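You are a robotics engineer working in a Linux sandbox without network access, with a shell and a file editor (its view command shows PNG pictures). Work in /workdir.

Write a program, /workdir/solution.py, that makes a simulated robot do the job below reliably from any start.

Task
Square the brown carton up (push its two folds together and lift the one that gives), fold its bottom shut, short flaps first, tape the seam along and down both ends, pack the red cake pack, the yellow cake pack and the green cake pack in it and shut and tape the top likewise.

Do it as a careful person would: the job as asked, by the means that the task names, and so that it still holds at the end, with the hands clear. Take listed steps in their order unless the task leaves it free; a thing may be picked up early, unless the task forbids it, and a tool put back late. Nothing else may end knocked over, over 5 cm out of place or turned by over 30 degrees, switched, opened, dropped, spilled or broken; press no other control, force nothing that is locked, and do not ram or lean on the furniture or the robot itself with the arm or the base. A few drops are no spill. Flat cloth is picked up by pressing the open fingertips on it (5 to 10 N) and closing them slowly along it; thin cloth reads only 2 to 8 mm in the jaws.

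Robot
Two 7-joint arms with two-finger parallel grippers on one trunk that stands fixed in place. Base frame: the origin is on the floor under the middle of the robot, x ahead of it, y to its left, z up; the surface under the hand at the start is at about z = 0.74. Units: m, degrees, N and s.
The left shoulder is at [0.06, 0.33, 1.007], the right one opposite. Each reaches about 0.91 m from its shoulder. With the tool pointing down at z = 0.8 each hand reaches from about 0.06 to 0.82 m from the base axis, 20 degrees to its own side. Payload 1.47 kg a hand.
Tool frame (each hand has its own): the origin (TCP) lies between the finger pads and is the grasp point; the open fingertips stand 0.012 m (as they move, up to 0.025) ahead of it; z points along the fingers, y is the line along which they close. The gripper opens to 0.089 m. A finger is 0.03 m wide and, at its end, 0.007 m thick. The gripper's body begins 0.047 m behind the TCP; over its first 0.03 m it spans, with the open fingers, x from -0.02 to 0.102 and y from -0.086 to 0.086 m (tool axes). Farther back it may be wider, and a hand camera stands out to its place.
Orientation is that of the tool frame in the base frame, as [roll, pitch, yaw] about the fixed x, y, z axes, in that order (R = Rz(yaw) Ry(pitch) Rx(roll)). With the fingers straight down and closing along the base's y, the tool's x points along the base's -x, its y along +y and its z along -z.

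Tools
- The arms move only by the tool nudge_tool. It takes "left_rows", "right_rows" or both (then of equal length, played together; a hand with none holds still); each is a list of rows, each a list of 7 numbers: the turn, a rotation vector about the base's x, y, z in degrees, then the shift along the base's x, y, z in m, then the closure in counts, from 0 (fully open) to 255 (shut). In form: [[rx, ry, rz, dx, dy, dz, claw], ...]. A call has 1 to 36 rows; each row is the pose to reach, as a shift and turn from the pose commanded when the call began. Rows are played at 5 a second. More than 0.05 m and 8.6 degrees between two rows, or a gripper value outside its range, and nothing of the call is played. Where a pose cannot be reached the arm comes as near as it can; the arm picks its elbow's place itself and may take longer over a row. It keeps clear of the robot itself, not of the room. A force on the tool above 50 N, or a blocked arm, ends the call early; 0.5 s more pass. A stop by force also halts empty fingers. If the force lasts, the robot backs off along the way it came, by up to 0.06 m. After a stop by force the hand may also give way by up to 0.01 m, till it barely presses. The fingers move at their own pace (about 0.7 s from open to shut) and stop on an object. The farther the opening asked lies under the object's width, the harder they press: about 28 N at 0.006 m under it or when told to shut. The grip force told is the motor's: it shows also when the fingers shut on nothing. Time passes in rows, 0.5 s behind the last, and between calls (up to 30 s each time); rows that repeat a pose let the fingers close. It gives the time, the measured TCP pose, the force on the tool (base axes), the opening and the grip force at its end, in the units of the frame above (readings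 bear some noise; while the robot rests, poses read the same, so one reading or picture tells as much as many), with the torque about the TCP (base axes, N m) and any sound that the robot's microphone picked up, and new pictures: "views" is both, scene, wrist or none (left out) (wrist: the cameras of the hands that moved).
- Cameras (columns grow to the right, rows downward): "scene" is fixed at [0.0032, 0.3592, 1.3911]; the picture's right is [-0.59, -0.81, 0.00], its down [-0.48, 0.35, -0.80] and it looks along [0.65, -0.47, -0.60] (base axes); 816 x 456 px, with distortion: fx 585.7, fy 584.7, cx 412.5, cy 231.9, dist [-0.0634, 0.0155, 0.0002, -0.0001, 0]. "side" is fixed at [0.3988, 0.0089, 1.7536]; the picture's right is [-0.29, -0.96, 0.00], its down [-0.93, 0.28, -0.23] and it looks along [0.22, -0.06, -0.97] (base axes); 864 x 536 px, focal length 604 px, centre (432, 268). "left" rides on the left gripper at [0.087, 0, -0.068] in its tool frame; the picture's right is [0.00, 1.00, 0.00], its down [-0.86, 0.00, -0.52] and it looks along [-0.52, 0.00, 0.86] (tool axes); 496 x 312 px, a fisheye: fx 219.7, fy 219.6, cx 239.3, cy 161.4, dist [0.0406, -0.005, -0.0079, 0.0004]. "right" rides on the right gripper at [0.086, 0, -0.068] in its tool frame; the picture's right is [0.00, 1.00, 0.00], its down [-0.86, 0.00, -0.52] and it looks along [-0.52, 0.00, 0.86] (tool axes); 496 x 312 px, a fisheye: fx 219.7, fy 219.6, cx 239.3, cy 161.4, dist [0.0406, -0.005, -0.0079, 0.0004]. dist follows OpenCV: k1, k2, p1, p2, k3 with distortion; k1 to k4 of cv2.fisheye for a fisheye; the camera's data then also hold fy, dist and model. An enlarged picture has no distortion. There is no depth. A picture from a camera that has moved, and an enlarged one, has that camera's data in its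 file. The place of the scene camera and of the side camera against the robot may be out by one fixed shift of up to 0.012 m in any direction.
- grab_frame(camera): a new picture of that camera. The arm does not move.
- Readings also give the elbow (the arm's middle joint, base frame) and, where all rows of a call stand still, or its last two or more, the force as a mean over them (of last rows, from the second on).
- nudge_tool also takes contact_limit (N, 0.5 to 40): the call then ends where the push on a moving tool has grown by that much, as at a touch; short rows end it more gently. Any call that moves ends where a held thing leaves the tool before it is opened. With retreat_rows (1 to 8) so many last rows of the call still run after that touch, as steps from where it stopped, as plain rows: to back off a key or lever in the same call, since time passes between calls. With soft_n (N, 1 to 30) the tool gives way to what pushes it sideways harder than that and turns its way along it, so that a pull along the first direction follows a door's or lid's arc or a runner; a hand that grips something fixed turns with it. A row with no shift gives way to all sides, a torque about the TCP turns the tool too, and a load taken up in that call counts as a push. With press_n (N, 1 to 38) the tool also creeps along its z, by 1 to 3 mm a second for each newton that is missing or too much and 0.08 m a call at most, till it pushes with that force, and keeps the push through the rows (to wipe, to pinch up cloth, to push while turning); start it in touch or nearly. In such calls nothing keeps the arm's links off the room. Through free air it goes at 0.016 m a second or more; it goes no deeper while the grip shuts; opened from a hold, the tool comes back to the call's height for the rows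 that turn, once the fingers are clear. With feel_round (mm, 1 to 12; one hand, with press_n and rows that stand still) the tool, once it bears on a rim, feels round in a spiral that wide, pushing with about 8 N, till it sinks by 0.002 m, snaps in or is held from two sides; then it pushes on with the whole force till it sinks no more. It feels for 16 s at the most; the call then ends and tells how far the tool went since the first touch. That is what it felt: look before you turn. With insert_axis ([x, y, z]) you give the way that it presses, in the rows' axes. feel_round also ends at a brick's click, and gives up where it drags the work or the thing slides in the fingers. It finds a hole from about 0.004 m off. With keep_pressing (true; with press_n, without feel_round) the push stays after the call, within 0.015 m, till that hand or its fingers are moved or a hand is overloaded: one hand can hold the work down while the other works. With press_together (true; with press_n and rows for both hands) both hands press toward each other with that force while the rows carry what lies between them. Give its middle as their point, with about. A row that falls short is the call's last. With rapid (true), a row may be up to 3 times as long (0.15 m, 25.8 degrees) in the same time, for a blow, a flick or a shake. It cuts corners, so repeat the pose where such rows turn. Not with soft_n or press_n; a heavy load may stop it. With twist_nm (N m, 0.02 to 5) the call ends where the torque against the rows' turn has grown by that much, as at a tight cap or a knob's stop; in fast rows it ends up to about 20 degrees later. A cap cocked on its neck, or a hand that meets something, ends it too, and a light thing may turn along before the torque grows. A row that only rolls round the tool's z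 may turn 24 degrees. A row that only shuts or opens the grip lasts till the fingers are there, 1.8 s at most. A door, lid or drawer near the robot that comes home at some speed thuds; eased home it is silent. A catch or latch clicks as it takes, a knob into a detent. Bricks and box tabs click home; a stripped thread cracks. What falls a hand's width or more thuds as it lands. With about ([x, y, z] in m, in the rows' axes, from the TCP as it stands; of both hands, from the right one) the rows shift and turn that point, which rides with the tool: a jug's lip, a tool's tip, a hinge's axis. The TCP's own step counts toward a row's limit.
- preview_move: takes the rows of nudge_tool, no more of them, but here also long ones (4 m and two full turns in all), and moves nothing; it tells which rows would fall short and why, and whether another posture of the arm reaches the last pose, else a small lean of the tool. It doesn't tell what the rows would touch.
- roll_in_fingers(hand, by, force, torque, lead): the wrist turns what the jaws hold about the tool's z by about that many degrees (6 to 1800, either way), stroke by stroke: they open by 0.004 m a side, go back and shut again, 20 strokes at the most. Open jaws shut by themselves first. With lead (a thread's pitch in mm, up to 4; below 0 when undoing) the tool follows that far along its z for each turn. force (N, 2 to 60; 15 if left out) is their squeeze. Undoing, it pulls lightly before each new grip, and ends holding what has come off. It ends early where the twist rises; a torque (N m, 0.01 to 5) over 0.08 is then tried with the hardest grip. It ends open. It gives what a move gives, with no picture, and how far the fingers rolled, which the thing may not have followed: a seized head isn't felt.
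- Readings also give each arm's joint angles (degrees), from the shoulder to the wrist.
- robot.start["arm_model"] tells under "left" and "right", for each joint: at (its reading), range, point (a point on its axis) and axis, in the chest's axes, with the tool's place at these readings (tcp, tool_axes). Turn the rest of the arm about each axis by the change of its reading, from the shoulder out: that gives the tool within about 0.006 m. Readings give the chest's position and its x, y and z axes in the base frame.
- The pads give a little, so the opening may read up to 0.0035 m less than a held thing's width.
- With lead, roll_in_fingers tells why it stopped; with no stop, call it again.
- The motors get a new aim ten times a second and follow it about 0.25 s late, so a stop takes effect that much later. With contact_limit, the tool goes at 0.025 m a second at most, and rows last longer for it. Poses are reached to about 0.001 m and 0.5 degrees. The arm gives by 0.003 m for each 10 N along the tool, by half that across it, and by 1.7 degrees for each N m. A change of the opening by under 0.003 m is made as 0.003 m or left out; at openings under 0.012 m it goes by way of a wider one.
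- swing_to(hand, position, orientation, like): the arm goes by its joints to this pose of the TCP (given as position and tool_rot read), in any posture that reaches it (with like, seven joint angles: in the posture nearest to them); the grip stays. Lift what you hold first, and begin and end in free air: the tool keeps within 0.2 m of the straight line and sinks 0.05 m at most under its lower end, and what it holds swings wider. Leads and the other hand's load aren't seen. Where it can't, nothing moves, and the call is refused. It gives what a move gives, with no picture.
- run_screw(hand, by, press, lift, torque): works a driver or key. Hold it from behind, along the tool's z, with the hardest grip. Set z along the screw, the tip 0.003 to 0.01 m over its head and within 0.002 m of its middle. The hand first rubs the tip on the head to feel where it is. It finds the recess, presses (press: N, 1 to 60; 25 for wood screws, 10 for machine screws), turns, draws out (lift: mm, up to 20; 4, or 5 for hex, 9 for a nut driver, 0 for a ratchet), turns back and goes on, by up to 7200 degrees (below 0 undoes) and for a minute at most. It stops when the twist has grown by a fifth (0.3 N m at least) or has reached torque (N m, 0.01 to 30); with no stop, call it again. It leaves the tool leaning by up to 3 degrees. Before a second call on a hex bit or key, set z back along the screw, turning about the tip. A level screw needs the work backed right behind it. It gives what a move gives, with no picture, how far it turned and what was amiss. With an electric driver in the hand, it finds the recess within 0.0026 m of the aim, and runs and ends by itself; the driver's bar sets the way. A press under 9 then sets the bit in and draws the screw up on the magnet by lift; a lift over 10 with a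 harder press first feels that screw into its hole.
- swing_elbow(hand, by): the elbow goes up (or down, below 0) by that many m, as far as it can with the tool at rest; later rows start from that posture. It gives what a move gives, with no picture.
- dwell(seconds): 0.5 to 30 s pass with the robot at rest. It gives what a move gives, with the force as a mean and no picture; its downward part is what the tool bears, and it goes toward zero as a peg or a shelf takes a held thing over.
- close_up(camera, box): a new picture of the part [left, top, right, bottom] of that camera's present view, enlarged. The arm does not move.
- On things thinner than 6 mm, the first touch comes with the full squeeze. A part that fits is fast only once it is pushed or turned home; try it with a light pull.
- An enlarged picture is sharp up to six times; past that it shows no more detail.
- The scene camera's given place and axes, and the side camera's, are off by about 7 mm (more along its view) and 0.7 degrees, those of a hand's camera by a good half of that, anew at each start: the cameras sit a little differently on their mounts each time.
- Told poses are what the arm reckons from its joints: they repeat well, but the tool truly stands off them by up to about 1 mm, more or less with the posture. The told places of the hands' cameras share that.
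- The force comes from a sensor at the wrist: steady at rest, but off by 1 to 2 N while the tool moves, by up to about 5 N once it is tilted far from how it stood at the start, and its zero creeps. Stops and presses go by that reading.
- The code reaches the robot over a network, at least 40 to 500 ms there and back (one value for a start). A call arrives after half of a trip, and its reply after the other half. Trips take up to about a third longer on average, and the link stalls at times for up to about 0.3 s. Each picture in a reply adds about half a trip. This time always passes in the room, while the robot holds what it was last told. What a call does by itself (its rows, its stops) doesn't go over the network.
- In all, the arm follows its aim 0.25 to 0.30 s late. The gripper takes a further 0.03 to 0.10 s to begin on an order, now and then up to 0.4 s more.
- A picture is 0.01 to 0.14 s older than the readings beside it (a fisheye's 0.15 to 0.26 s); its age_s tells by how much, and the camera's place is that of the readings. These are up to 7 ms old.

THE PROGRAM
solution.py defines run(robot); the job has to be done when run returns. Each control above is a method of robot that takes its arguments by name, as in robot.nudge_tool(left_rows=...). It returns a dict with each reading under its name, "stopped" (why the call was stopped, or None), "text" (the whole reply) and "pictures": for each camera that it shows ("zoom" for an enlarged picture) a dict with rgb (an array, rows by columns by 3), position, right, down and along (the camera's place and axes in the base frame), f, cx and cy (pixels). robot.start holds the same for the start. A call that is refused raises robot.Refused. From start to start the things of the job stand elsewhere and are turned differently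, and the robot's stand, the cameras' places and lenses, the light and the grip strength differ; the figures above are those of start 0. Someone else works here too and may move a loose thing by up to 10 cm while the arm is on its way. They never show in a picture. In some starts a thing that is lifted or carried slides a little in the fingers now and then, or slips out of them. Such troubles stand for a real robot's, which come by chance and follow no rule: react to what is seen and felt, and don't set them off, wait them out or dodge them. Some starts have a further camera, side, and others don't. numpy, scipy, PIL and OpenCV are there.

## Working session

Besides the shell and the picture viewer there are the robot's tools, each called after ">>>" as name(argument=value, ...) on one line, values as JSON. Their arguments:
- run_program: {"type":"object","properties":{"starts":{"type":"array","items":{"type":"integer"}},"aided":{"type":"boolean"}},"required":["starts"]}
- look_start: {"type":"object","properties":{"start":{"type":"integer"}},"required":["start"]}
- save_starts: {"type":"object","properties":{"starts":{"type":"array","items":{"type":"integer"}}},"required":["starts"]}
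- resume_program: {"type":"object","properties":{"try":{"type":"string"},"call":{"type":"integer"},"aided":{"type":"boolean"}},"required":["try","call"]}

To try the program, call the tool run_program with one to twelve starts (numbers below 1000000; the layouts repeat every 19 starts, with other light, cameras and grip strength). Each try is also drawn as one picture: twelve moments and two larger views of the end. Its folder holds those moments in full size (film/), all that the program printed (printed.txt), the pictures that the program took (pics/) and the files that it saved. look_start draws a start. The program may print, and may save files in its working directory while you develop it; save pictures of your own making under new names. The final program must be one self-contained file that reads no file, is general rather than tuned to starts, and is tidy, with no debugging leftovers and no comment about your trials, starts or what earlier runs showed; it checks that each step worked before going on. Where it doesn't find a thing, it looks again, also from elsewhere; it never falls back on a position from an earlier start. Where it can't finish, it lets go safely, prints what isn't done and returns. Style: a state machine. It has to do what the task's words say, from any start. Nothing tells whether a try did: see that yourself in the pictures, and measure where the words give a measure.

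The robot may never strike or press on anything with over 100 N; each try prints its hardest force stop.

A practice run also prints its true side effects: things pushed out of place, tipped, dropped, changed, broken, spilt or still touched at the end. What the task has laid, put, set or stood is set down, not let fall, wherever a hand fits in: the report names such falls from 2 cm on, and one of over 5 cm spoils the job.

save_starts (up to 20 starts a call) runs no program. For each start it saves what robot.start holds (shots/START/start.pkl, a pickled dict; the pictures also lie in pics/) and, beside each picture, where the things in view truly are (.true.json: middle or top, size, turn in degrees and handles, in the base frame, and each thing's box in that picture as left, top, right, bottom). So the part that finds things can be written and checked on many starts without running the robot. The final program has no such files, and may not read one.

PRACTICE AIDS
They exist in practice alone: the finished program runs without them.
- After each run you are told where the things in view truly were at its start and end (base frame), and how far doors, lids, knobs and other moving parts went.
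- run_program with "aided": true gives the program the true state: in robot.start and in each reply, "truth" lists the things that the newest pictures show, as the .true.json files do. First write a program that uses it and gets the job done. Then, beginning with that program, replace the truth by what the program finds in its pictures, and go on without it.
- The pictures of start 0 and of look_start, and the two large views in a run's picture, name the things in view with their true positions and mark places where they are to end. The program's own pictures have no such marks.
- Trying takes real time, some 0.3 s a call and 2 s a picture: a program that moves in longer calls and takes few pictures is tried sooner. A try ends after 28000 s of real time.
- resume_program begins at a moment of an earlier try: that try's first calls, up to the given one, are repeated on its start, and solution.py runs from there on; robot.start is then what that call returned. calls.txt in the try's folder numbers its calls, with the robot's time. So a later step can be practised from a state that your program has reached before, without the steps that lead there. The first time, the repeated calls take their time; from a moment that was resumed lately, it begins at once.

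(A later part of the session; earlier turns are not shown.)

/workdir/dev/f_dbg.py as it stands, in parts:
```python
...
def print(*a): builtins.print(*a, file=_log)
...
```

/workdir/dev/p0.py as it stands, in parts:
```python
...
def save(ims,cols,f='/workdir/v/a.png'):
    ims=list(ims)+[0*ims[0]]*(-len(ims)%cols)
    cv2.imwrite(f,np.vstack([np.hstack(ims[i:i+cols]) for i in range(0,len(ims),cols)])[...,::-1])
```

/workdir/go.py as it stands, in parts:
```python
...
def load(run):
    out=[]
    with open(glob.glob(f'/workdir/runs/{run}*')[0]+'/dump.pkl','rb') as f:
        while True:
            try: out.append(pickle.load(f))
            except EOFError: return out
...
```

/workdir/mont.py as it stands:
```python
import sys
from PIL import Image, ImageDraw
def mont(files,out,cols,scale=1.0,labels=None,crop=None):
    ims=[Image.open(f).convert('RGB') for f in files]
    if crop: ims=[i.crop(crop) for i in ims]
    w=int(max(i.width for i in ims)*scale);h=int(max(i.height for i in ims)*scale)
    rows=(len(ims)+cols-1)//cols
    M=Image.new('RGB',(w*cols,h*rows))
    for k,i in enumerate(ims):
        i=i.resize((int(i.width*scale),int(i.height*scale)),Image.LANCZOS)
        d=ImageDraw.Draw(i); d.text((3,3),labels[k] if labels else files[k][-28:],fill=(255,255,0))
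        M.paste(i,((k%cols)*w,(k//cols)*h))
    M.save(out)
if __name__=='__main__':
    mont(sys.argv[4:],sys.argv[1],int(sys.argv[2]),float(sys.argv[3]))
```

```bash
cd /workdir && cat dev/f_dbg.py go.py dev/vw.py dev/v1.py; ls; cat last.sh mk.sh
```

```text
# ======== practice shim
import builtins, pickle, base64, zlib, time, traceback
np.set_printoptions(precision=3, suppress=True, linewidth=200)
_log = open('log.txt', 'w', buffering=1)
_dump = open('dump.pkl', 'wb')
def print(*a): builtins.print(*a, file=_log)
def plain(o):
    if isinstance(o, (Thing, Camera)): return ('@', type(o).__name__, {k: plain(v) for k, v in o.__dict__.items() if k not in ('marks', 'kinds')})
    if isinstance(o, Pose): return ('@', 'Pose', tuple(o))
    if type(o) is dict: return {k: plain(v) for k, v in o.items()}
    if type(o) is list: return [plain(v) for v in o]
    return o
def unplain(o):
    if type(o) is tuple and len(o) == 3 and isinstance(o[0], str) and o[0] == '@':
        if o[1] == 'Pose': return Pose(*o[2])
        c = globals()[o[1]]; x = c.__new__(c); d = unplain(o[2]); x.__dict__.update(d)
        if isinstance(x, Thing): Thing.__init__(x, *d['numbers']); x.__dict__.update(d)
        return x
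    if type(o) is dict: return {k: unplain(v) for k, v in o.items()}
    if type(o) is list: return [unplain(v) for v in o]
    return o
def true_carton(T):
    T = {n.replace('brown carton ', ''): t for n, t in T.items() if 'carton' in n and 'leaf' not in n}
    ang = lambda n: np.radians(T[n]['now'])
    th = [ang(n) for n in ('left wall', 'right wall') if n in T] + [np.pi - ang(n) for n in ('back wall',) if n in T]
    if not th: return ''
    th = th[0]; d = .08 * np.array([np.cos(th), 0, np.sin(th)])
    M = {'brown carton': -d - .0015 * Z, 'back wall': d + .0015 * Z, 'left wall': -.1065 * X, 'right wall': .1065 * X}
    for w, c, n, hy in (('front', M['brown carton'], Z, .0457), ('back', M['back wall'], -Z, .0457), ('left', M['left wall'], np.cross(Y, d / .08), .0417), ('right', M['right wall'], -np.cross(Y, d / .08), .0417)):
        for e, s in (('bottom', -1), ('top', 1)):
            k = f'{w} {e} flap'
            if k in T: M[k] = c + s * hy * Y + .0407 * (s * Y * np.cos(ang(k)) + n * np.sin(ang(k)))
    ks = [k for k in M if k in T]
    if len(ks) < 3: return ''
    A = np.array([M[k] for k in ks]); B = np.array([T[k]['centre'] for k in ks])
    R = Rotation.align_vectors(B - B.mean(0), A - A.mean(0))[0].as_matrix(); C = B.mean(0) - R @ A.mean(0)
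    O = C - R @ (d * X)
    return 'C%s O%s yaw %.1f up %s tilt %.1f th %.1f ' % (C, O[:2], bearing(R[:, 0]), R[2].round(0), np.degrees(np.arccos(min(1, np.abs(R[2]).max()))), np.degrees(th)) + ' '.join(''.join(x[0] for x in n.split()[:2]) + '=%.0f' % T[n]['now'] for n in sorted(T) if 'flap' in n and abs(T[n]['now']) > .5)
class Spy:
    def __init__(s, robot, n): s.r, s.n, s.start, s.Refused, s.truth, s.t = robot, n, dict(robot.start), robot.Refused, {}, 0
    def __getattr__(s, name):
        def call(**k):
            try: r = getattr(s.r, name)(**k)
            except s.Refused as e:
                print(f'      refused {name} {k.get("hand")}: {str(e)[:150]}'); raise
            s.n += 1; s.t = r.get('time_s', s.t)
            s.truth.update({t['name']: t for t in r.get('truth') or []})
            extra = ' '.join(f'{a}={str(v)[:160]}' for a, v in r.items() if v and (a in ('stopped', 'heard') or 'short' in a))
            if name == 'nudge_tool' or extra:
                print(f'      [{s.n}] {name[:5]} t={s.t:.0f}', *(f"{h[0].upper()}{np.array(r[h + '_position'])} F{np.round(r[h + '_force'], 1)} w{r[h + '_width']:.4f} g{r[h + '_finger_force']:.0f}" for h in HANDS if h + '_rows' in k or k.get('hand') == h), extra)
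            if name == 'grab_frame': s.pic[k['camera']] = s.n
            return r
        return call
    pic = {}
class Halt(Exception): pass
def tell(t): return f'{getattr(t, "colour", type(t).__name__)}{t.numbers.round(4) if len(t.numbers) < 4 else t.numbers[:2].round(4)}{"" if len(t.numbers) < 4 else t.numbers[2:].round(1)} q{t.quality:.2f}/{t.seen}'
def snapshot(job):
    return plain({k: v for k, v in job.__dict__.items() if k != 'hands' and not callable(v)}), plain({k: getattr(job.hands, k) for k in ('aim', 'load')})
def run(robot):
    snap = pickle.loads(zlib.decompress(base64.b64decode(SNAP))) if 'SNAP' in globals() else None
    spy = Spy(robot, snap['n'] if snap else 0)
    if snap: spy.start.update(snap['model'])
    model = {k: spy.start[k] for k in ('arm_model', 'chest axes', 'chest position')}
    job = Job(spy); stops = dict(globals().get('STOP', {}))
    if snap:
        job.__dict__.update(unplain(snap['job'][0])); job.hands.__dict__.update(unplain(snap['job'][1]))
    def put(**k): pickle.dump(k, _dump); _dump.flush()
    def state(name):
        f = getattr(job, name)
        def g():
            print(f'== {name} call {spy.n} t={spy.t:.0f} cpu={time.process_time():.0f}')
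            put(kind='state', state=name, n=spy.n, model=model, job=snapshot(job))
            if name in stops:
                stops[name] -= 1
                if stops[name] < 0: raise Halt
            return f()
        setattr(job, name, g)
    for name in STATES: state(name)
    views, update, plan, pair = job.views, job.update, job.hands.plan, job.hands.pair
    def v(*h):
        spy.truth = {}; V = views(*h)
        put(kind='views', n={x: spy.pic[x] for x in h}, balls=np.vstack([job.hands.balls(x) for x in HANDS]), job=snapshot(job), truth=spy.truth, pictures={x: {k: a for k, a in w.picture.items() if k != 'rgb'} for x, w in zip(h, V)})
        if spy.truth: print('   true', [spy.pic[x] for x in h], true_carton(spy.truth), *(f"{n.split()[0]}{t['centre']}{t['yaw']:.0f}" for n, t in spy.truth.items() if 'pack' in n or 'gun' in n))
        return V
    def u(V, things, *a, **k):
        r = update(V, things, *a, **k); print('   fit', *map(tell, things)); return r
    def show(h, w):
        if len(w.poses) > 1: print('    plan', h, w.option, w.margins.round(1), w.postures[0].round(0))
    def p(h, *a, **k):
        w = plan(h, *a, **k); show(h, w); return w
    def pr(*a):
        c = pair(*a)
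        for h in c: show(h, c[h])
        return c
    swing = job.hands.swing
    def sw(h, q, *a, **k):
        H = job.hands; q0 = H.joints(h); t0 = spy.t; B = H.arms[h].balls(np.linspace(q0, q, 30), H.aim[h].claw, H.load[h])
        gaps = (distance(B[..., :3], job.room()) - B[..., 3]).min(), ball_gap(B, H.balls(OTHER[h])).min()
        try: swing(h, q, *a, **k)
        finally:
            off = np.abs(H.joints(h) - q).max()
            if off > 3 or min(gaps) < .015 or 'SWINGS' in globals(): print(f'      [{spy.n}] swing {h} {q0.round(0)} -> {q.round(0)} {spy.t - t0:.1f}s gaps {gaps[0]:.3f} {gaps[1]:.3f}', f'GOT {H.joints(h).round(0)}' * int(off > 3))
    job.hands.swing = sw
    job.views, job.update, job.hands.plan, job.hands.pair = v, u, p, pr
    try: job.run(*([snap['state']] if snap else []))
    except Halt: pass
    except Exception: print(traceback.format_exc()[-1500:])
    print(f'== end call {spy.n} t={spy.t:.0f} cpu={time.process_time():.0f}', *map(tell, [*job.loose(), job.leaflet]), *(c.numbers for c in job.cameras.values()), dict(job.count))
    put(kind='state', state='end', n=spy.n, model=model, job=snapshot(job))
STATES = 'survey make_room bring_carton square true_up turn_over fold_short fold_long take_gun tape return_gun check_tape spread_flaps pack'.split()
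#!/usr/bin/env python3
"""go.py [RUN:STATE[:k]] [-sSTATE[:skip]]  -> solution.py with the shim; prints the call to resume from"""
import sys,glob,pickle,zlib,base64,os,py_compile
def load(run):
    out=[]
    with open(glob.glob(f'/workdir/runs/{run}*')[0]+'/dump.pkl','rb') as f:
        while True:
            try: out.append(pickle.load(f))
            except EOFError: return out
if __name__=='__main__':
    s=''.join(open(f'/workdir/dev/f_{f}.py').read() for f in 'head eyes arm hands job dbg'.split());stop={}
    for a in sys.argv[1:]:
        if a.startswith('-s'): n,*k=a[2:].split(':');stop[n]=int(k[0]) if k else 0
        elif a.startswith('-x'): s+=open(f'/workdir/dev/{a[2:]}.py').read()
        else:
            run,state,*k=a.split(':');d=[x for x in load(run) if x['kind']=='state' and x['state']==state][int(k[0]) if k else 0]
            if len(k)>1: d['state']=k[1]
            s+='SNAP=%r\n'%base64.b64encode(zlib.compress(pickle.dumps(d)));print('resume',os.path.basename(glob.glob(f'/workdir/runs/{run}*')[0]),'call',d['n'])
    open('/workdir/solution.py','w').write(s+f'STOP={stop}\n');py_compile.compile('/workdir/solution.py',doraise=True)
"""offline access to the views of a run: V(run) -> list of dicts with .views (View objects), job state"""
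import pickle,sys,time,json,glob,os
for f in ('f_head','f_eyes','f_arm','f_hands','f_job'): exec(compile(open(f'/workdir/dev/{f}.py').read(),f,'exec'))
_d=open('/workdir/dev/f_dbg.py').read();exec(_d[_d.index('def plain'):_d.index('class Spy')]);exec(_d[_d.index('def tell'):_d.index('def snapshot')])
sys.path.insert(0,'/workdir');from go import load
np.set_printoptions(precision=3,suppress=True,linewidth=170)
_p=open('/workdir/dev/p0.py').read();exec(_p[_p.index('def draw'):])
def shots(run):
    d=glob.glob(f'/workdir/runs/{run}*')[0];files=[f for f in sorted(glob.glob(d+'/pics/*.png'),key=lambda f:int(os.path.basename(f).split('_')[0])) if not os.path.basename(f).startswith('000')]
    out=[];state=None
    for x in load(run):
        if x['kind']=='state': state=x['state'];continue
        x['state']=state;x['files']={h:files.pop(0) for h in x['pictures']};out.append(x)
    return out
def opened(x):
    J=unplain(x['job'][0]);V=[View({**p,'rgb':cv2.imread(x['files'][h])[...,::-1].copy()},J['cameras'][h],x['balls']) for h,p in x['pictures'].items()]
    return J,V
def at(run,n): return opened([x for x in shots(run) if n in x['n'].values()][0])
exec(open('/workdir/dev/vw.py').read())
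J,V=at('038',251)
ims=[v.picture['rgb'] for v in V]+[(np.dstack([v.kinds['tape'],v.kinds['card'],0*v.free])*255).astype(np.uint8) for v in V]
save(ims,2)
__pycache__
cam.py
dev
ed.py
go.py
last.sh
mk.sh
mont.py
pics
runs
shots
solution.py
start0
v
#!/bin/bash
ls -d /workdir/runs/* | tail -${1:-1} | head -1
#!/bin/bash
cd /workdir; cat $(for f in "$@"; do echo dev/$f.py; done) > solution.py; python3 -m py_compile solution.py
```

```bash
cd /workdir && ls runs | tail -12 && sed -n '/== tape/,/== return_gun/p' runs/038*/log.txt | cut -c1-200; ls runs/038*/ runs/038*/film; cat start0/pics/*.json | head -60
```

```text
027_start0
028_start0
029_start0
030_start0
031_start0
032_start0
033_start0
034_start0
035_start0
036_start0
037_start0
038_start0
== tape call 178 t=0 cpu=0
   true [180] C[ 0.478 -0.133  0.866] O[ 0.478 -0.132] yaw -71.2 up [-0. -1. -0.] tilt 0.0 th 89.5 bb=49 fb=53 ft=2 lb=88 rb=87 red[0.583, 0.136, 0.759]-107 yellow[0.624, 0.28, 0.759]-2 green[0.728, 0
    plan right () [1.5 1.  1.5 1.5] [  89.  -69.  -48.  124.  -70.   72. -153.]
    plan left (0.06, -55, 50, 0) [0.9 1.5 1.5 1.5] [-17.  44.  56.  84.  15.  73.  81.]
    plan left (0.06, 45, 1) [1.5 1.5 1.5 1.5] [-37. -20.  71. 125.  73.  42.  99.]
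      refused swing_to right: it found no way there; nothing moved
      [188] swing right [-31.  24.  -4. 128. -63. -30.  36.] -> [ -0.  12. -32. 124. -63.  -9.   6.] 2.6s gaps 0.096 0.306 GOT [  2.  12. -35. 125. -60. -10.   3.]
      [193] swing right [ 59. -10. -88. 118. -63.  32. -54.] -> [  85.  -70.  -40.  117.  -63.   81. -161.] 5.7s gaps 0.076 0.238 GOT [  74.  -62.  -42.  118.  -53.   70. -166.]
      [194] swing right [  74.  -62.  -42.  118.  -53.   70. -166.] -> [  89.  -69.  -48.  124.  -70.   72. -153.] 1.3s gaps 0.048 0.218 GOT [  76.  -56.  -49.  126.  -57.   58. -160.]
   true [196] C[ 0.478 -0.132  0.866] O[ 0.478 -0.132] yaw -71.2 up [-0. -1.  0.] tilt 0.1 th 89.5 bb=49 bt=2 fb=53 ft=2 lb=88 rb=87 red[0.583, 0.136, 0.759]-107 yellow[0.624, 0.28, 0.759]-2 green[0.7
   fit Carton[ 0.477 -0.133][-71.2  92.6  87.   87.   51.5  47.1] q0.90/109
   true [198] C[ 0.478 -0.132  0.866] O[ 0.478 -0.132] yaw -71.2 up [-0. -1.  0.] tilt 0.1 th 89.5 bb=49 bt=2 fb=53 ft=2 lb=88 rb=87 red[0.583, 0.136, 0.759]-107 yellow[0.624, 0.28, 0.759]-2 green[0.7
      [199] nudge t=344 L[ 0.452 -0.063  0.944] F[ 1.7 -2.   7.7] w0.0557 g0 
      [200] nudge t=346 R[ 0.523 -0.269  1.089] F[-0.6  0.1 -3.6] w0.0221 g28 
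      [201] nudge t=347 R[ 0.522 -0.266  1.089] F[-0.6  0.3 -3.6] w0.0221 g28 
      [202] nudge t=348 R[ 0.521 -0.264  1.089] F[-0.5 -0.3 -3.6] w0.0221 g28 
      [203] nudge t=349 R[ 0.521 -0.262  1.089] F[ 0.  -2.2 -3.6] w0.0221 g28 
      [204] nudge t=350 R[ 0.521 -0.261  1.089] F[ 0.2 -2.3 -3.2] w0.0221 g28 
      [205] nudge t=351 R[ 0.521 -0.26   1.089] F[ 0.3 -2.7 -3.4] w0.0221 g28 
      [206] nudge t=352 R[ 0.52 -0.26  1.09] F[ 0.4 -2.8 -3.4] w0.0221 g27 
      [207] nudge t=356 R[ 0.507 -0.222  1.146] F[0.1 0.6 2. ] w0.0221 g28 heard=rip
      [208] nudge t=359 R[ 0.476 -0.134  1.141] F[-1.1  0.4  1.7] w0.0221 g28 heard=rip, rip
      [209] nudge t=361 L[ 0.444 -0.043  0.99 ] F[ 1.  -0.4  0. ] w0.0552 g0 
      [211] swing left [-34. -19.  69. 132.  79.  39.  91.] -> [-48.  20.  70.  94.  30.  91.  75.] 2.8s gaps 0.004 0.047 GOT [-46.  18.  67.  94.  32.  92.  74.]
      [212] swing left [-46.  18.  67.  94.  32.  92.  74.] -> [-17.  44.  56.  84.  15.  73.  81.] 1.6s gaps 0.015 0.084 
      [213] nudge t=367 L[ 0.527 -0.04   0.981] F[ 1.5 -0.3  0. ] w0.0103 g0 
      [214] nudge t=369 L[ 0.515 -0.044  0.945] F[ 1.1 -0.6 -0.1] w0.0103 g0 
      [215] nudge t=370 L[ 0.515 -0.044  0.942] F[1.5 0.3 1.6] w0.0103 g0 
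      [216] nudge t=371 L[ 0.515 -0.044  0.941] F[-0.4  2.3 10.9] w0.0103 g1 
      [217] nudge t=372 L[ 0.516 -0.044  0.941] F[-1.2  3.4 14.5] w0.0108 g0 
      [218] nudge t=376 R[ 0.437 -0.023  1.126] F[-0.8  0.1  0.9] w0.0221 g28 heard=rip, rip
      [219] nudge t=377 R[ 0.436 -0.022  1.126] F[-1.   0.2  2.5] w0.0221 g29 
      [220] nudge t=381 R[0.402 0.076 1.103] F[-1.5  0.3  1.6] w0.0221 g28 heard=rip, rip
      [221] nudge t=383 R[0.393 0.102 1.083] F[-1.2  0.5 -3.5] w0.0221 g28 
      [222] nudge t=384 R[0.394 0.099 1.083] F[-1.4  0.8 -3.1] w0.0221 g27 
      [223] nudge t=385 R[0.394 0.098 1.083] F[-1.9  2.  -3.2] w0.0221 g28 
      [224] nudge t=386 R[0.395 0.097 1.083] F[-2.1  2.7 -3.1] w0.0221 g28 
      [225] nudge t=387 R[0.395 0.096 1.083] F[-2.1  2.8 -3.3] w0.0221 g28 
      [226] nudge t=389 R[0.395 0.096 1.049] F[-2.3  2.7 -3.3] w0.0221 g28 
      [227] nudge t=392 R[0.389 0.112 1.163] F[-1.2  0.5 -3.6] w0.0221 g28 
      [228] nudge t=394 R[0.39  0.111 1.193] F[-1.3  0.5 -3.7] w0.0221 g28 heard=snap
      [229] nudge t=396 L[ 0.527 -0.04   0.981] F[ 1.6 -0.8 -0.1] w0.0103 g0 
== return_gun call 229 t=396 cpu=2
runs/038_start0/:
calls.txt
dump.pkl
film
film.png
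log.txt
pics
printed.txt
solution.py

runs/038_start0/film:
00_311s.png
01_328s.png
02_346s.png
03_385s.png
04_406s.png
05_427s.png
06_450s.png
07_475s.png
08_501s.png
09_564s.png
10_594s.png
11_605s.png
{"position": [0.4074, 0.2015, 1.0602], "right": [0.0018, 1.0, 0.0005], "down": [0.8572, -0.0018, 0.5149], "along": [0.5149, -0.0005, -0.8572], "f": 219.7, "cx": 239.3, "cy": 161.4, "fy": 219.6, "dist": [0.0406, -0.005, -0.0079, 0.0004], "model": "fisheye", "age_s": 0.253}{"position": [0.3297, -0.2036, 1.1171], "right": [0.003, 1.0, 0.0003], "down": [0.8561, -0.0027, 0.5168], "along": [0.5168, -0.0013, -0.8561], "f": 219.7, "cx": 239.3, "cy": 161.4, "fy": 219.6, "dist": [0.0406, -0.005, -0.0079, 0.0004], "model": "fisheye", "age_s": 0.202}{"position": [0.0032, 0.3592, 1.3911], "right": [-0.5907, -0.8069, 0.0], "down": [-0.4814, 0.3524, -0.8026], "along": [0.6476, -0.4741, -0.5966], "f": 585.7, "cx": 412.5, "cy": 231.9, "fy": 584.7, "dist": [-0.0634, 0.0155, 0.0002, -0.0001, 0], "model": "radial", "age_s": 0.035}{"position": [0.3988, 0.0089, 1.7536], "right": [-0.2861, -0.9582, 0.0], "down": [-0.9336, 0.2788, -0.2251], "along": [0.2157, -0.0644, -0.9743], "f": 603.8, "cx": 432.0, "cy": 268.0, "age_s": 0.048}
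```

```bash
cd /workdir && python3 -c "
from PIL import Image
import glob
fs=sorted(glob.glob('runs/038_start0/film/*.png'))
for f in fs: print(f, Image.open(f).size)
"; python3 mont.py v/a.png 2 1 runs/038_start0/film/03_385s.png runs/038_start0/film/04_406s.png runs/038_start0/film/05_427s.png runs/038_start0/film/07_475s.png; cat runs/038_start0/printed.txt | tail -20
```

```text
runs/038_start0/film/00_311s.png (640, 400)
runs/038_start0/film/01_328s.png (640, 400)
runs/038_start0/film/02_346s.png (640, 400)
runs/038_start0/film/03_385s.png (640, 400)
runs/038_start0/film/04_406s.png (640, 400)
runs/038_start0/film/05_427s.png (640, 400)
runs/038_start0/film/06_450s.png (640, 400)
runs/038_start0/film/07_475s.png (640, 400)
runs/038_start0/film/08_501s.png (640, 400)
runs/038_start0/film/09_564s.png (640, 400)
runs/038_start0/film/10_594s.png (640, 400)
runs/038_start0/film/11_605s.png (640, 400)
```

View /workdir/v/a.png

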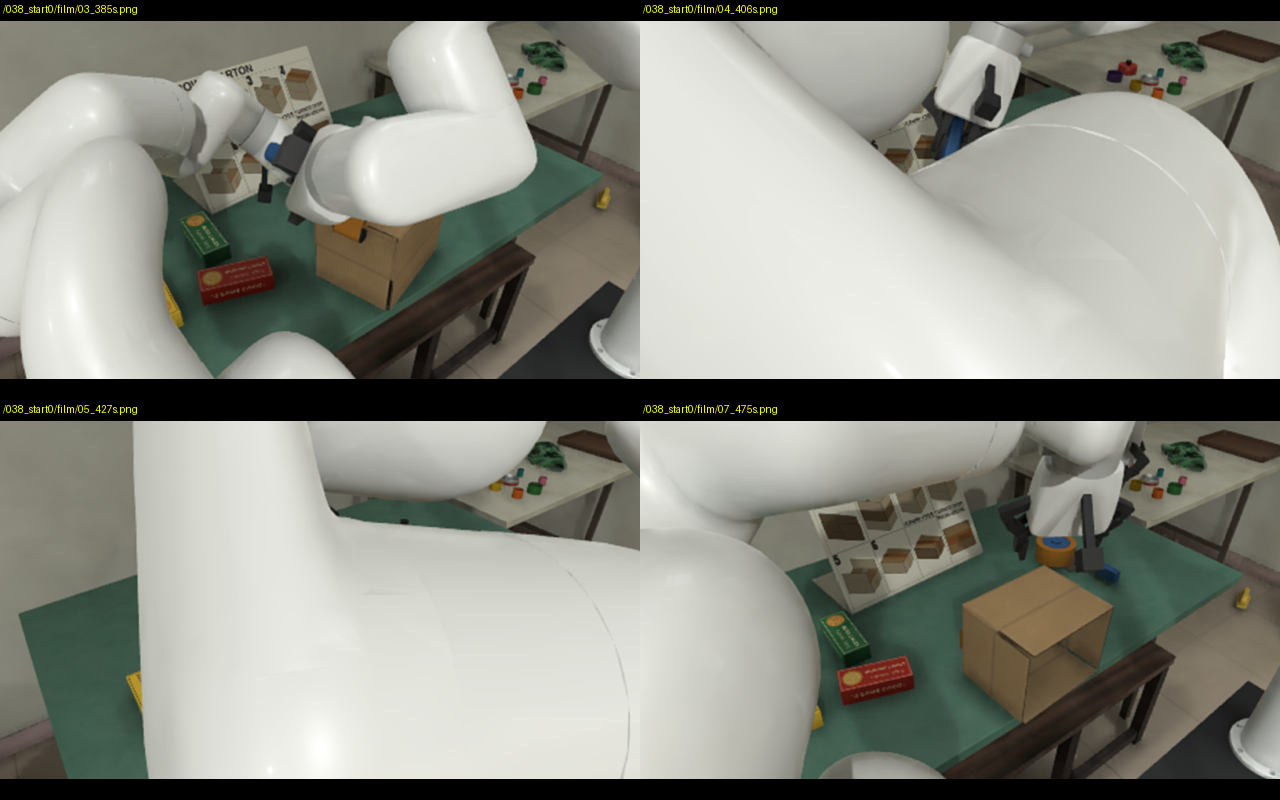

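```bash
cd /workdir && python3 -c "
from PIL import Image
a=Image.open('runs/038_start0/film/03_385s.png').crop((280,150,460,300)).resize((720,600),Image.LANCZOS)
b=Image.open('runs/038_start0/film/07_475s.png').crop((300,140,480,310)).resize((635,600),Image.LANCZOS)
c=Image.new('RGB',(1360,600));c.paste(a,(0,0));c.paste(b,(720,0));c.save('v/a.png')
"; ls runs/038_start0/pics; python3 -c "
from PIL import Image
print(Image.open('/workdir/runs/038_start0/film.png').size)"
```

```text
218_right.json
218_right.png
236_left.json
236_left.png
238_right.json
238_right.png
283_right.json
283_right.png
296_left.json
296_left.png
297_right.json
297_right.png
310_left.json
310_left.png
311_right.json
311_right.png
328_left.json
328_left.png
329_right.json
329_right.png
343_left.json
343_left.png
344_right.json
344_right.png
363_left.json
363_left.png
364_right.json
364_right.png
373_left.json
373_left.png
374_right.json
374_right.png
384_left.json
384_left.png
385_right.json
385_right.png
390_left.json
390_left.png
391_right.json
391_right.png
394_left.json
394_left.png
397_left.json
397_left.png
(1280, 1000)
```

View /workdir/v/a.png

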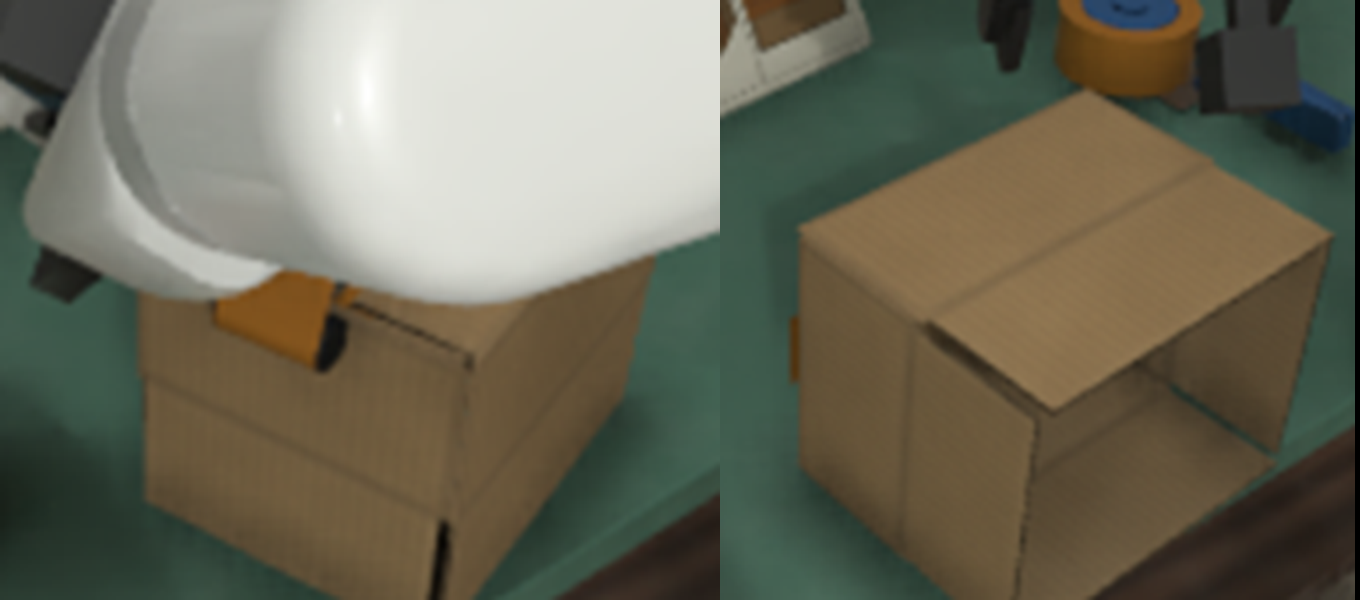

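```bash
cd /workdir && python3 - <<'E'
from go import load
for x in load('038'):
    if x['kind']=='views' and 251 in x['n'].values():
        for n,t in x['truth'].items(): print(n,{k:v for k,v in t.items() if k not in('name','box')})
E
ls runs/028*/ runs/028*/pics runs/029*/ runs/029*/pics runs/031*/ runs/031*/pics | tr '\n' ' '; cat dev/e19.py | head -70
```

```text
brown carton {'centre': [0.401, -0.158, 0.866], 'size': [0.21, 0.091, 0.004], 'yaw': -71.0, 'tilt': 90, 'foot_top_z': [0.821, 0.912]}
red cake pack {'centre': [0.583, 0.136, 0.759], 'size': [0.135, 0.056, 0.038], 'yaw': -107.0, 'tilt': 0, 'foot_top_z': [0.74, 0.778]}
brown carton inside {'top': [0.479, -0.131, 0.906], 'size': [0.198, 0.148], 'yaw': -71.0}
yellow cake pack {'centre': [0.624, 0.28, 0.759], 'size': [0.135, 0.056, 0.038], 'yaw': -2.0, 'tilt': 0, 'foot_top_z': [0.74, 0.778]}
green cake pack {'centre': [0.728, 0.133, 0.759], 'size': [0.135, 0.056, 0.038], 'yaw': 178.0, 'tilt': 0, 'foot_top_z': [0.74, 0.778]}
brown carton right bottom flap {'centre': [0.5, -0.194, 0.908], 'handles': [[0.466, -0.172, 0.909]], 'moves': 'turns', 'axis': [-0.95, -0.32, 0.0], 'pivot': [0.513, -0.233, 0.908], 'now': 89.7, 'shut_open': [90.0, 0.0]}
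brown carton left bottom flap {'centre': [0.458, -0.069, 0.908], 'handles': [[0.492, -0.091, 0.909]], 'moves': 'turns', 'axis': [0.95, 0.32, 0.0], 'pivot': [0.445, -0.03, 0.908], 'now': 89.7, 'shut_open': [90.0, 0.0]}
brown carton right wall {'centre': [0.513, -0.233, 0.866], 'moves': 'turns', 'axis': [0.0, 0.0, 1.0], 'pivot': [0.437, -0.257, 0.866], 'now': 89.7, 'shut_open': [90.0, 0.0]}
brown carton left wall {'centre': [0.445, -0.03, 0.866], 'moves': 'turns', 'axis': [0.0, 0.0, 1.0], 'pivot': [0.521, -0.007, 0.866], 'now': 89.7, 'shut_open': [90.0, 0.0]}
brown carton back bottom flap {'centre': [0.518, -0.119, 0.913], 'handles': [[0.498, -0.161, 0.913]], 'moves': 'turns', 'axis': [0.32, -0.95, 0.0], 'pivot': [0.556, -0.105, 0.912], 'now': 89.3, 'shut_open': [90.0, 0.0]}
brown carton front bottom flap {'centre': [0.44, -0.145, 0.913], 'handles': [[0.459, -0.102, 0.913]], 'moves': 'turns', 'axis': [-0.32, 0.95, 0.0], 'pivot': [0.401, -0.158, 0.912], 'now': 89.4, 'shut_open': [90.0, 0.0]}
brown carton back wall {'centre': [0.556, -0.105, 0.866], 'moves': 'turns', 'axis': [0.0, 0.0, 1.0], 'pivot': [0.588, -0.206, 0.866], 'now': 90.3, 'shut_open': [90.0, 0.0]}
brown carton right top flap {'centre': [0.513, -0.233, 0.784], 'handles': [[0.513, -0.233, 0.752]], 'moves': 'turns', 'axis': [0.95, 0.32, 0.0], 'pivot': [0.513, -0.233, 0.825], 'now': -0.0, 'shut_open': [90.0, 0.0]}
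brown carton left top flap {'centre': [0.445, -0.03, 0.784], 'handles': [[0.445, -0.03, 0.752]], 'moves': 'turns', 'axis': [-0.95, -0.32, 0.0], 'pivot': [0.445, -0.03, 0.825], 'now': 0.0, 'shut_open': [90.0, 0.0]}
brown carton back top flap {'centre': [0.555, -0.106, 0.78], 'handles': [[0.554, -0.106, 0.748]], 'moves': 'turns', 'axis': [-0.32, 0.95, 0.0], 'pivot': [0.556, -0.105, 0.821], 'now': 2.1, 'shut_open': [90.0, 0.0]}
brown carton front top flap {'centre': [0.402, -0.157, 0.78], 'handles': [[0.402, -0.157, 0.748]], 'moves': 'turns', 'axis': [0.32, -0.95, 0.0], 'pivot': [0.401, -0.158, 0.821], 'now': 0.8, 'shut_open': [90.0, 0.0]}
runs/028_start0/: calls.txt film film.png log.txt pics printed.txt solution.py  runs/028_start0/pics: 209_zoom.json 209_zoom.png 210_side.json 210_side.png 211_right.json 211_right.png 217_side.json 217_side.png 218_zoom.json 218_zoom.png 219_left.json 219_left.png 220_zoom.json 220_zoom.png 224_side.json 224_side.png 225_zoom.json 225_zoom.png 226_left.json 226_left.png 227_zoom.json 227_zoom.png 232_side.json 232_side.png 233_zoom.json 233_zoom.png 234_left.json 234_left.png 235_zoom.json 235_zoom.png 237_side.json 237_side.png 238_zoom.json 238_zoom.png 239_left.json 239_left.png 240_zoom.json 240_zoom.png 241_right.json 241_right.png  runs/029_start0/: calls.txt film film.png log.txt pics printed.txt solution.py  runs/029_start0/pics: 243_right.json 243_right.png 244_side.json 244_side.png 245_right.json 245_right.png 247_side.json 247_side.png 248_left.json 248_left.png 249_zoom.json 249_zoom.png 251_side.json 251_side.png 256_side.json 256_side.png 257_scene.json 257_scene.png 258_zoom.json 258_zoom.png 262_side.json 262_side.png 264_side.json 264_side.png 265_scene.json 265_scene.png 266_zoom.json 266_zoom.png 269_side.json 269_side.png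 270_scene.json 270_scene.png 271_zoom.json 271_zoom.png 273_side.json 273_side.png 275_side.json 275_side.png 277_side.json 277_side.png 279_side.json 279_side.png 281_side.json 281_side.png 282_scene.json 282_scene.png 283_zoom.json 283_zoom.png 284_side.json 284_side.png 285_zoom.json 285_zoom.png 287_side.json 287_side.png 288_scene.json 288_scene.png 289_zoom.json 289_zoom.png  runs/031_start0/: calls.txt film film.png log.txt pics printed.txt solution.py  runs/031_start0/pics: 270_zoom.json 270_zoom.png 271_side.json 271_side.png 272_right.json 272_right.png 274_left.json 274_left.png 275_zoom.json 275_zoom.png 277_left.json 277_left.png 278_zoom.json 278_zoom.png 280_left.json 280_left.png 281_zoom.json 281_zoom.png 283_left.json 283_left.png 284_zoom.json 284_zoom.png 286_left.json 286_left.png 289_left.json 289_left.png 290_side.json 290_side.png 291_zoom.json 291_zoom.png 292_side.json 292_side.png def run(robot):
    b=Bot(robot);arms(b);scene0(b);b.claw={'left':95,'right':255}
    b.cmd['left']=(b.cmd['left'][0]-Z*.004,b.cmd['left'][1])
    C,R=true_carton(b,('side',));ex,ec,U=upright(C,R);top=C+Z*.0472;d=-ex
    grip=held_grip(b,true_gun(b));w=np.cross(Z,d)
    def rep(tag,look=False):
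        r=b.last;p,T=b.pose('right');G=T@grip[1].T;ro=p+G@(ROLLER-grip[0])-top;F=np.array(r['right_force'])-F0;Fl=np.array(r['left_force'])
        print(f"[{b.n}] {tag} roller s,w,z",(1000*np.array([ro@d,ro@w,ro[2]])).round(1),'F',np.array([F@d,F@w,F[2]]).round(1),'L',np.array([Fl@d,Fl@w,Fl[2]]).round(1),'w',r['right_width'],r['right_finger_force'],r.get('sound') or '',r['stopped'] or '')
        if look: true_carton(b,('side',));b.zoom('side',top+ro,.16);b.zoom('left',top+ro,.15,True)
    b.call('dwell',seconds=.5);F0=np.array(b.last['right_force']);rep('start')
    def mv(*W,v=.03): b.path(right=[hand_at(top,d,*x,grip) for x in W],v=v,w=20)
    for s in (-.124,-.120,-.117,-.114): mv((s,-.045,95));rep(s)
    rep('pressed',True)
    for z in (-.035,-.02,-.005): mv((-.115,z,95));rep(z)
    rep('up',True)
    mv((-.115,0,93),(-.113,.005,92),(-.108,.008,90));rep('corner')
    mv((-.095,.008,88));rep('');mv((-.07,.008,82));rep('',True);mv((-.05,.008,78));rep('',True)
    held_grip(b,true_gun(b));print(b.last['text'])
```

```bash
cd /workdir && python3 dev/v1.py && python3 -c "
from PIL import Image
a=Image.open('v/a.png');print(a.size)"
```

```text
(992, 624)
```

```bash
cd /workdir && cut -c1-170 runs/028*/log.txt | head -40; python3 mont.py v/b.png 2 1 runs/028*/pics/241_right.png runs/029*/pics/245_right.png runs/031*/pics/272_right.png runs/038*/pics/297_right.png runs/038*/pics/296_left.png runs/038*/pics/311_right.png
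```

```text
    true C [ 0.5044 -0.1494  0.8662] yaw -83.6 top [ 0.  0. -1.] tilt 0.1 th 90.0 bbf=90.0 btf=1.9 fbf=90.0 lbf=89.7 rbf=89.7
    gun {'centre': [0.526, -0.345, 1.004], 'size': [0.307, 0.125, 0.058], 'yaw': 99.0, 'tilt': 90, 'foot_top_z': [0.845, 1.162], 'handles': [[0.525, -0.335, 1.098]]}
    grip [-0.0742 -0.0168  0.0005] tau 49.0 in tool [ 0.0483 -0.0168  0.0563] [-0.0126  0.0011 -0.0137]
[3] start roller s,w,z [-136.1    0.4  -44.7] F [0. 0. 0.] L [ 1.2 -0.2  9.9] w 0.0221 28.0  
[4] -0.124 roller s,w,z [-123.3    0.9  -44.5] F [ 0.4  0.1 -0.3] L [ 1.  -0.1  9.7] w 0.0221 27.6  
[5] -0.12 roller s,w,z [-121.6    0.3  -44.9] F [-1.4 -0.1 -0.1] L [ 1.5 -0.1 10.1] w 0.0221 28.0  
[6] -0.117 roller s,w,z [-121.2    0.6  -45.3] F [-3.   0.3  0.2] L [ 1.4 -0.2 10.2] w 0.0221 27.1  
[7] -0.114 roller s,w,z [-120.2    0.5  -45.4] F [-4.1  0.1  0.4] L [ 1.3 -0.3 10.1] w 0.0221 28.4  
[7] pressed roller s,w,z [-120.2    0.5  -45.4] F [-4.1  0.1  0.4] L [ 1.3 -0.3 10.1] w 0.0221 28.4  
    true C [ 0.5044 -0.1495  0.8662] yaw -83.7 top [ 0. -0. -1.] tilt 0.0 th 90.0 bbf=90.0 fbf=90.0 lbf=89.7 rbf=89.7
[12] -0.035 roller s,w,z [-120.2    0.9  -36.1] F [-3.8  0.1 -0.4] L [ 1.3 -0.3  9.8] w 0.0221 28.3  
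[13] -0.02 roller s,w,z [-120.1    1.4  -21. ] F [-3.6  0.2 -0.5] L [ 1.4 -0.3 10.1] w 0.0221 28.2  
[14] -0.005 roller s,w,z [-120.2    1.1   -6.1] F [-3.5 -0.  -0.2] L [ 1.4 -0.3  9.8] w 0.0221 27.9  
[14] up roller s,w,z [-120.2    1.1   -6.1] F [-3.5 -0.  -0.2] L [ 1.4 -0.3  9.8] w 0.0221 27.9  
    true C [ 0.5044 -0.1495  0.8662] yaw -83.7 top [ 0. -0. -1.] tilt 0.0 th 90.0 bbf=90.0 fbf=90.0 lbf=89.7 rbf=89.7
[19] corner roller s,w,z [-111.4    0.9    9. ] F [-2.7 -0.1  2.5] L [ 0.9 -0.3  9.5] w 0.0221 28.0  
[20]  roller s,w,z [-107.9    0.8    9.9] F [-7.4  0.2  4.5] L [ 1.8 -0.1 10.1] w 0.0228 27.9  
[21]  roller s,w,z [-67.7  -0.3  13.8] F [-0.5  0.3  8.7] L [ 0.9 -0.7  9.4] w 0.0221 28.0  
    true C [ 0.5045 -0.149   0.8663] yaw -83.7 top [-0. -0. -1.] tilt 0.0 th 90.0 bbf=90.3 fbf=90.3 lbf=90.0 rbf=90.0
[26]  roller s,w,z [-48.2  -0.4  14.2] F [-0.9  0.7  9.7] L [ 1.  -0.8  9.2] w 0.0221 27.8  
    true C [ 0.5045 -0.149   0.8663] yaw -83.7 top [-0. -0. -1.] tilt 0.0 th 90.0 bbf=90.3 fbf=90.3 lbf=90.0 rbf=90.0
    gun {'centre': [0.511, -0.216, 1.074], 'size': [0.307, 0.125, 0.058], 'yaw': -83.0, 'tilt': 90, 'foot_top_z': [0.911, 1.237], 'handles': [[0.507, -0.181, 1.162]]}
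    grip [-0.0747 -0.0162  0.0005] tau 48.6 in tool [ 0.0491 -0.0162  0.0563] [-0.0127  0.0003 -0.0137]
time_s: 326.2
left_position: [0.4968, -0.072, 0.9388]
left_tool_rot: [-179.7, -35.4, -83.7]
left_force: [0.7, 1.1, 9.2]
left_torque: [0.11, 0.22, -0.14]
left_width: 0.0552
left_finger_force: 2.1
left_joint angles: [31.6, 12.2, 5.8, 115.9, 44.8, 34.4, -80.4]
left_elbow: [0.1538, 0.266, 1.2819]
right_position: [0.507, -0.1851, 1.1438]
right_tool_rot: [-164.4, 40.3, -163.1]
right_force: [-1.4, -0.7, 6.2]
right_torque: [-0.18, -0.06, -0.05]
right_width: 0.0221
right_finger_force: 27.8
right_joint angles: [89.8, -43.3, -42.6, 126.2, -67.5, 71.1, -127.1]
right_elbow: [0.095, -0.503, 1.247]
```

View /workdir/v/b.png

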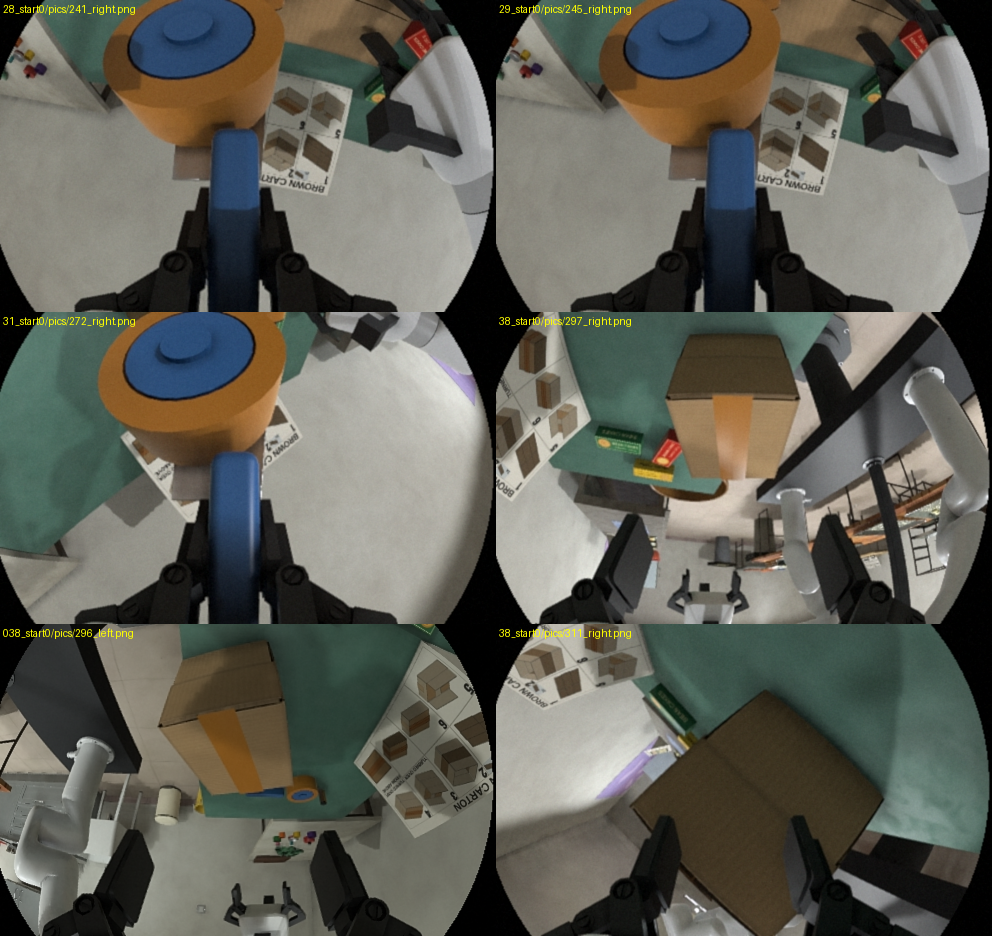

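```bash
cd /workdir && python3 mont.py v/a.png 3 0.55 runs/028*/pics/{218,225,227,233,235,238}_zoom.png runs/029*/pics/{258,266,271}_zoom.png runs/031*/pics/{270,275,291}_zoom.png; python3 -c "
from PIL import Image
print(Image.open('/workdir/v/a.png').size)"; grep -l leaflet -r runs/0*/solution.py | head -5; ls v pics | head -80 | tr '\n' ' '
```

```text
(1425, 1176)
runs/022_start0/solution.py
runs/023_start0/solution.py
runs/024_start0/solution.py
runs/025_start0/solution.py
runs/026_start0/solution.py
pics:  v: a.png b.png d1.txt d2.txt layouts.pkl 
```

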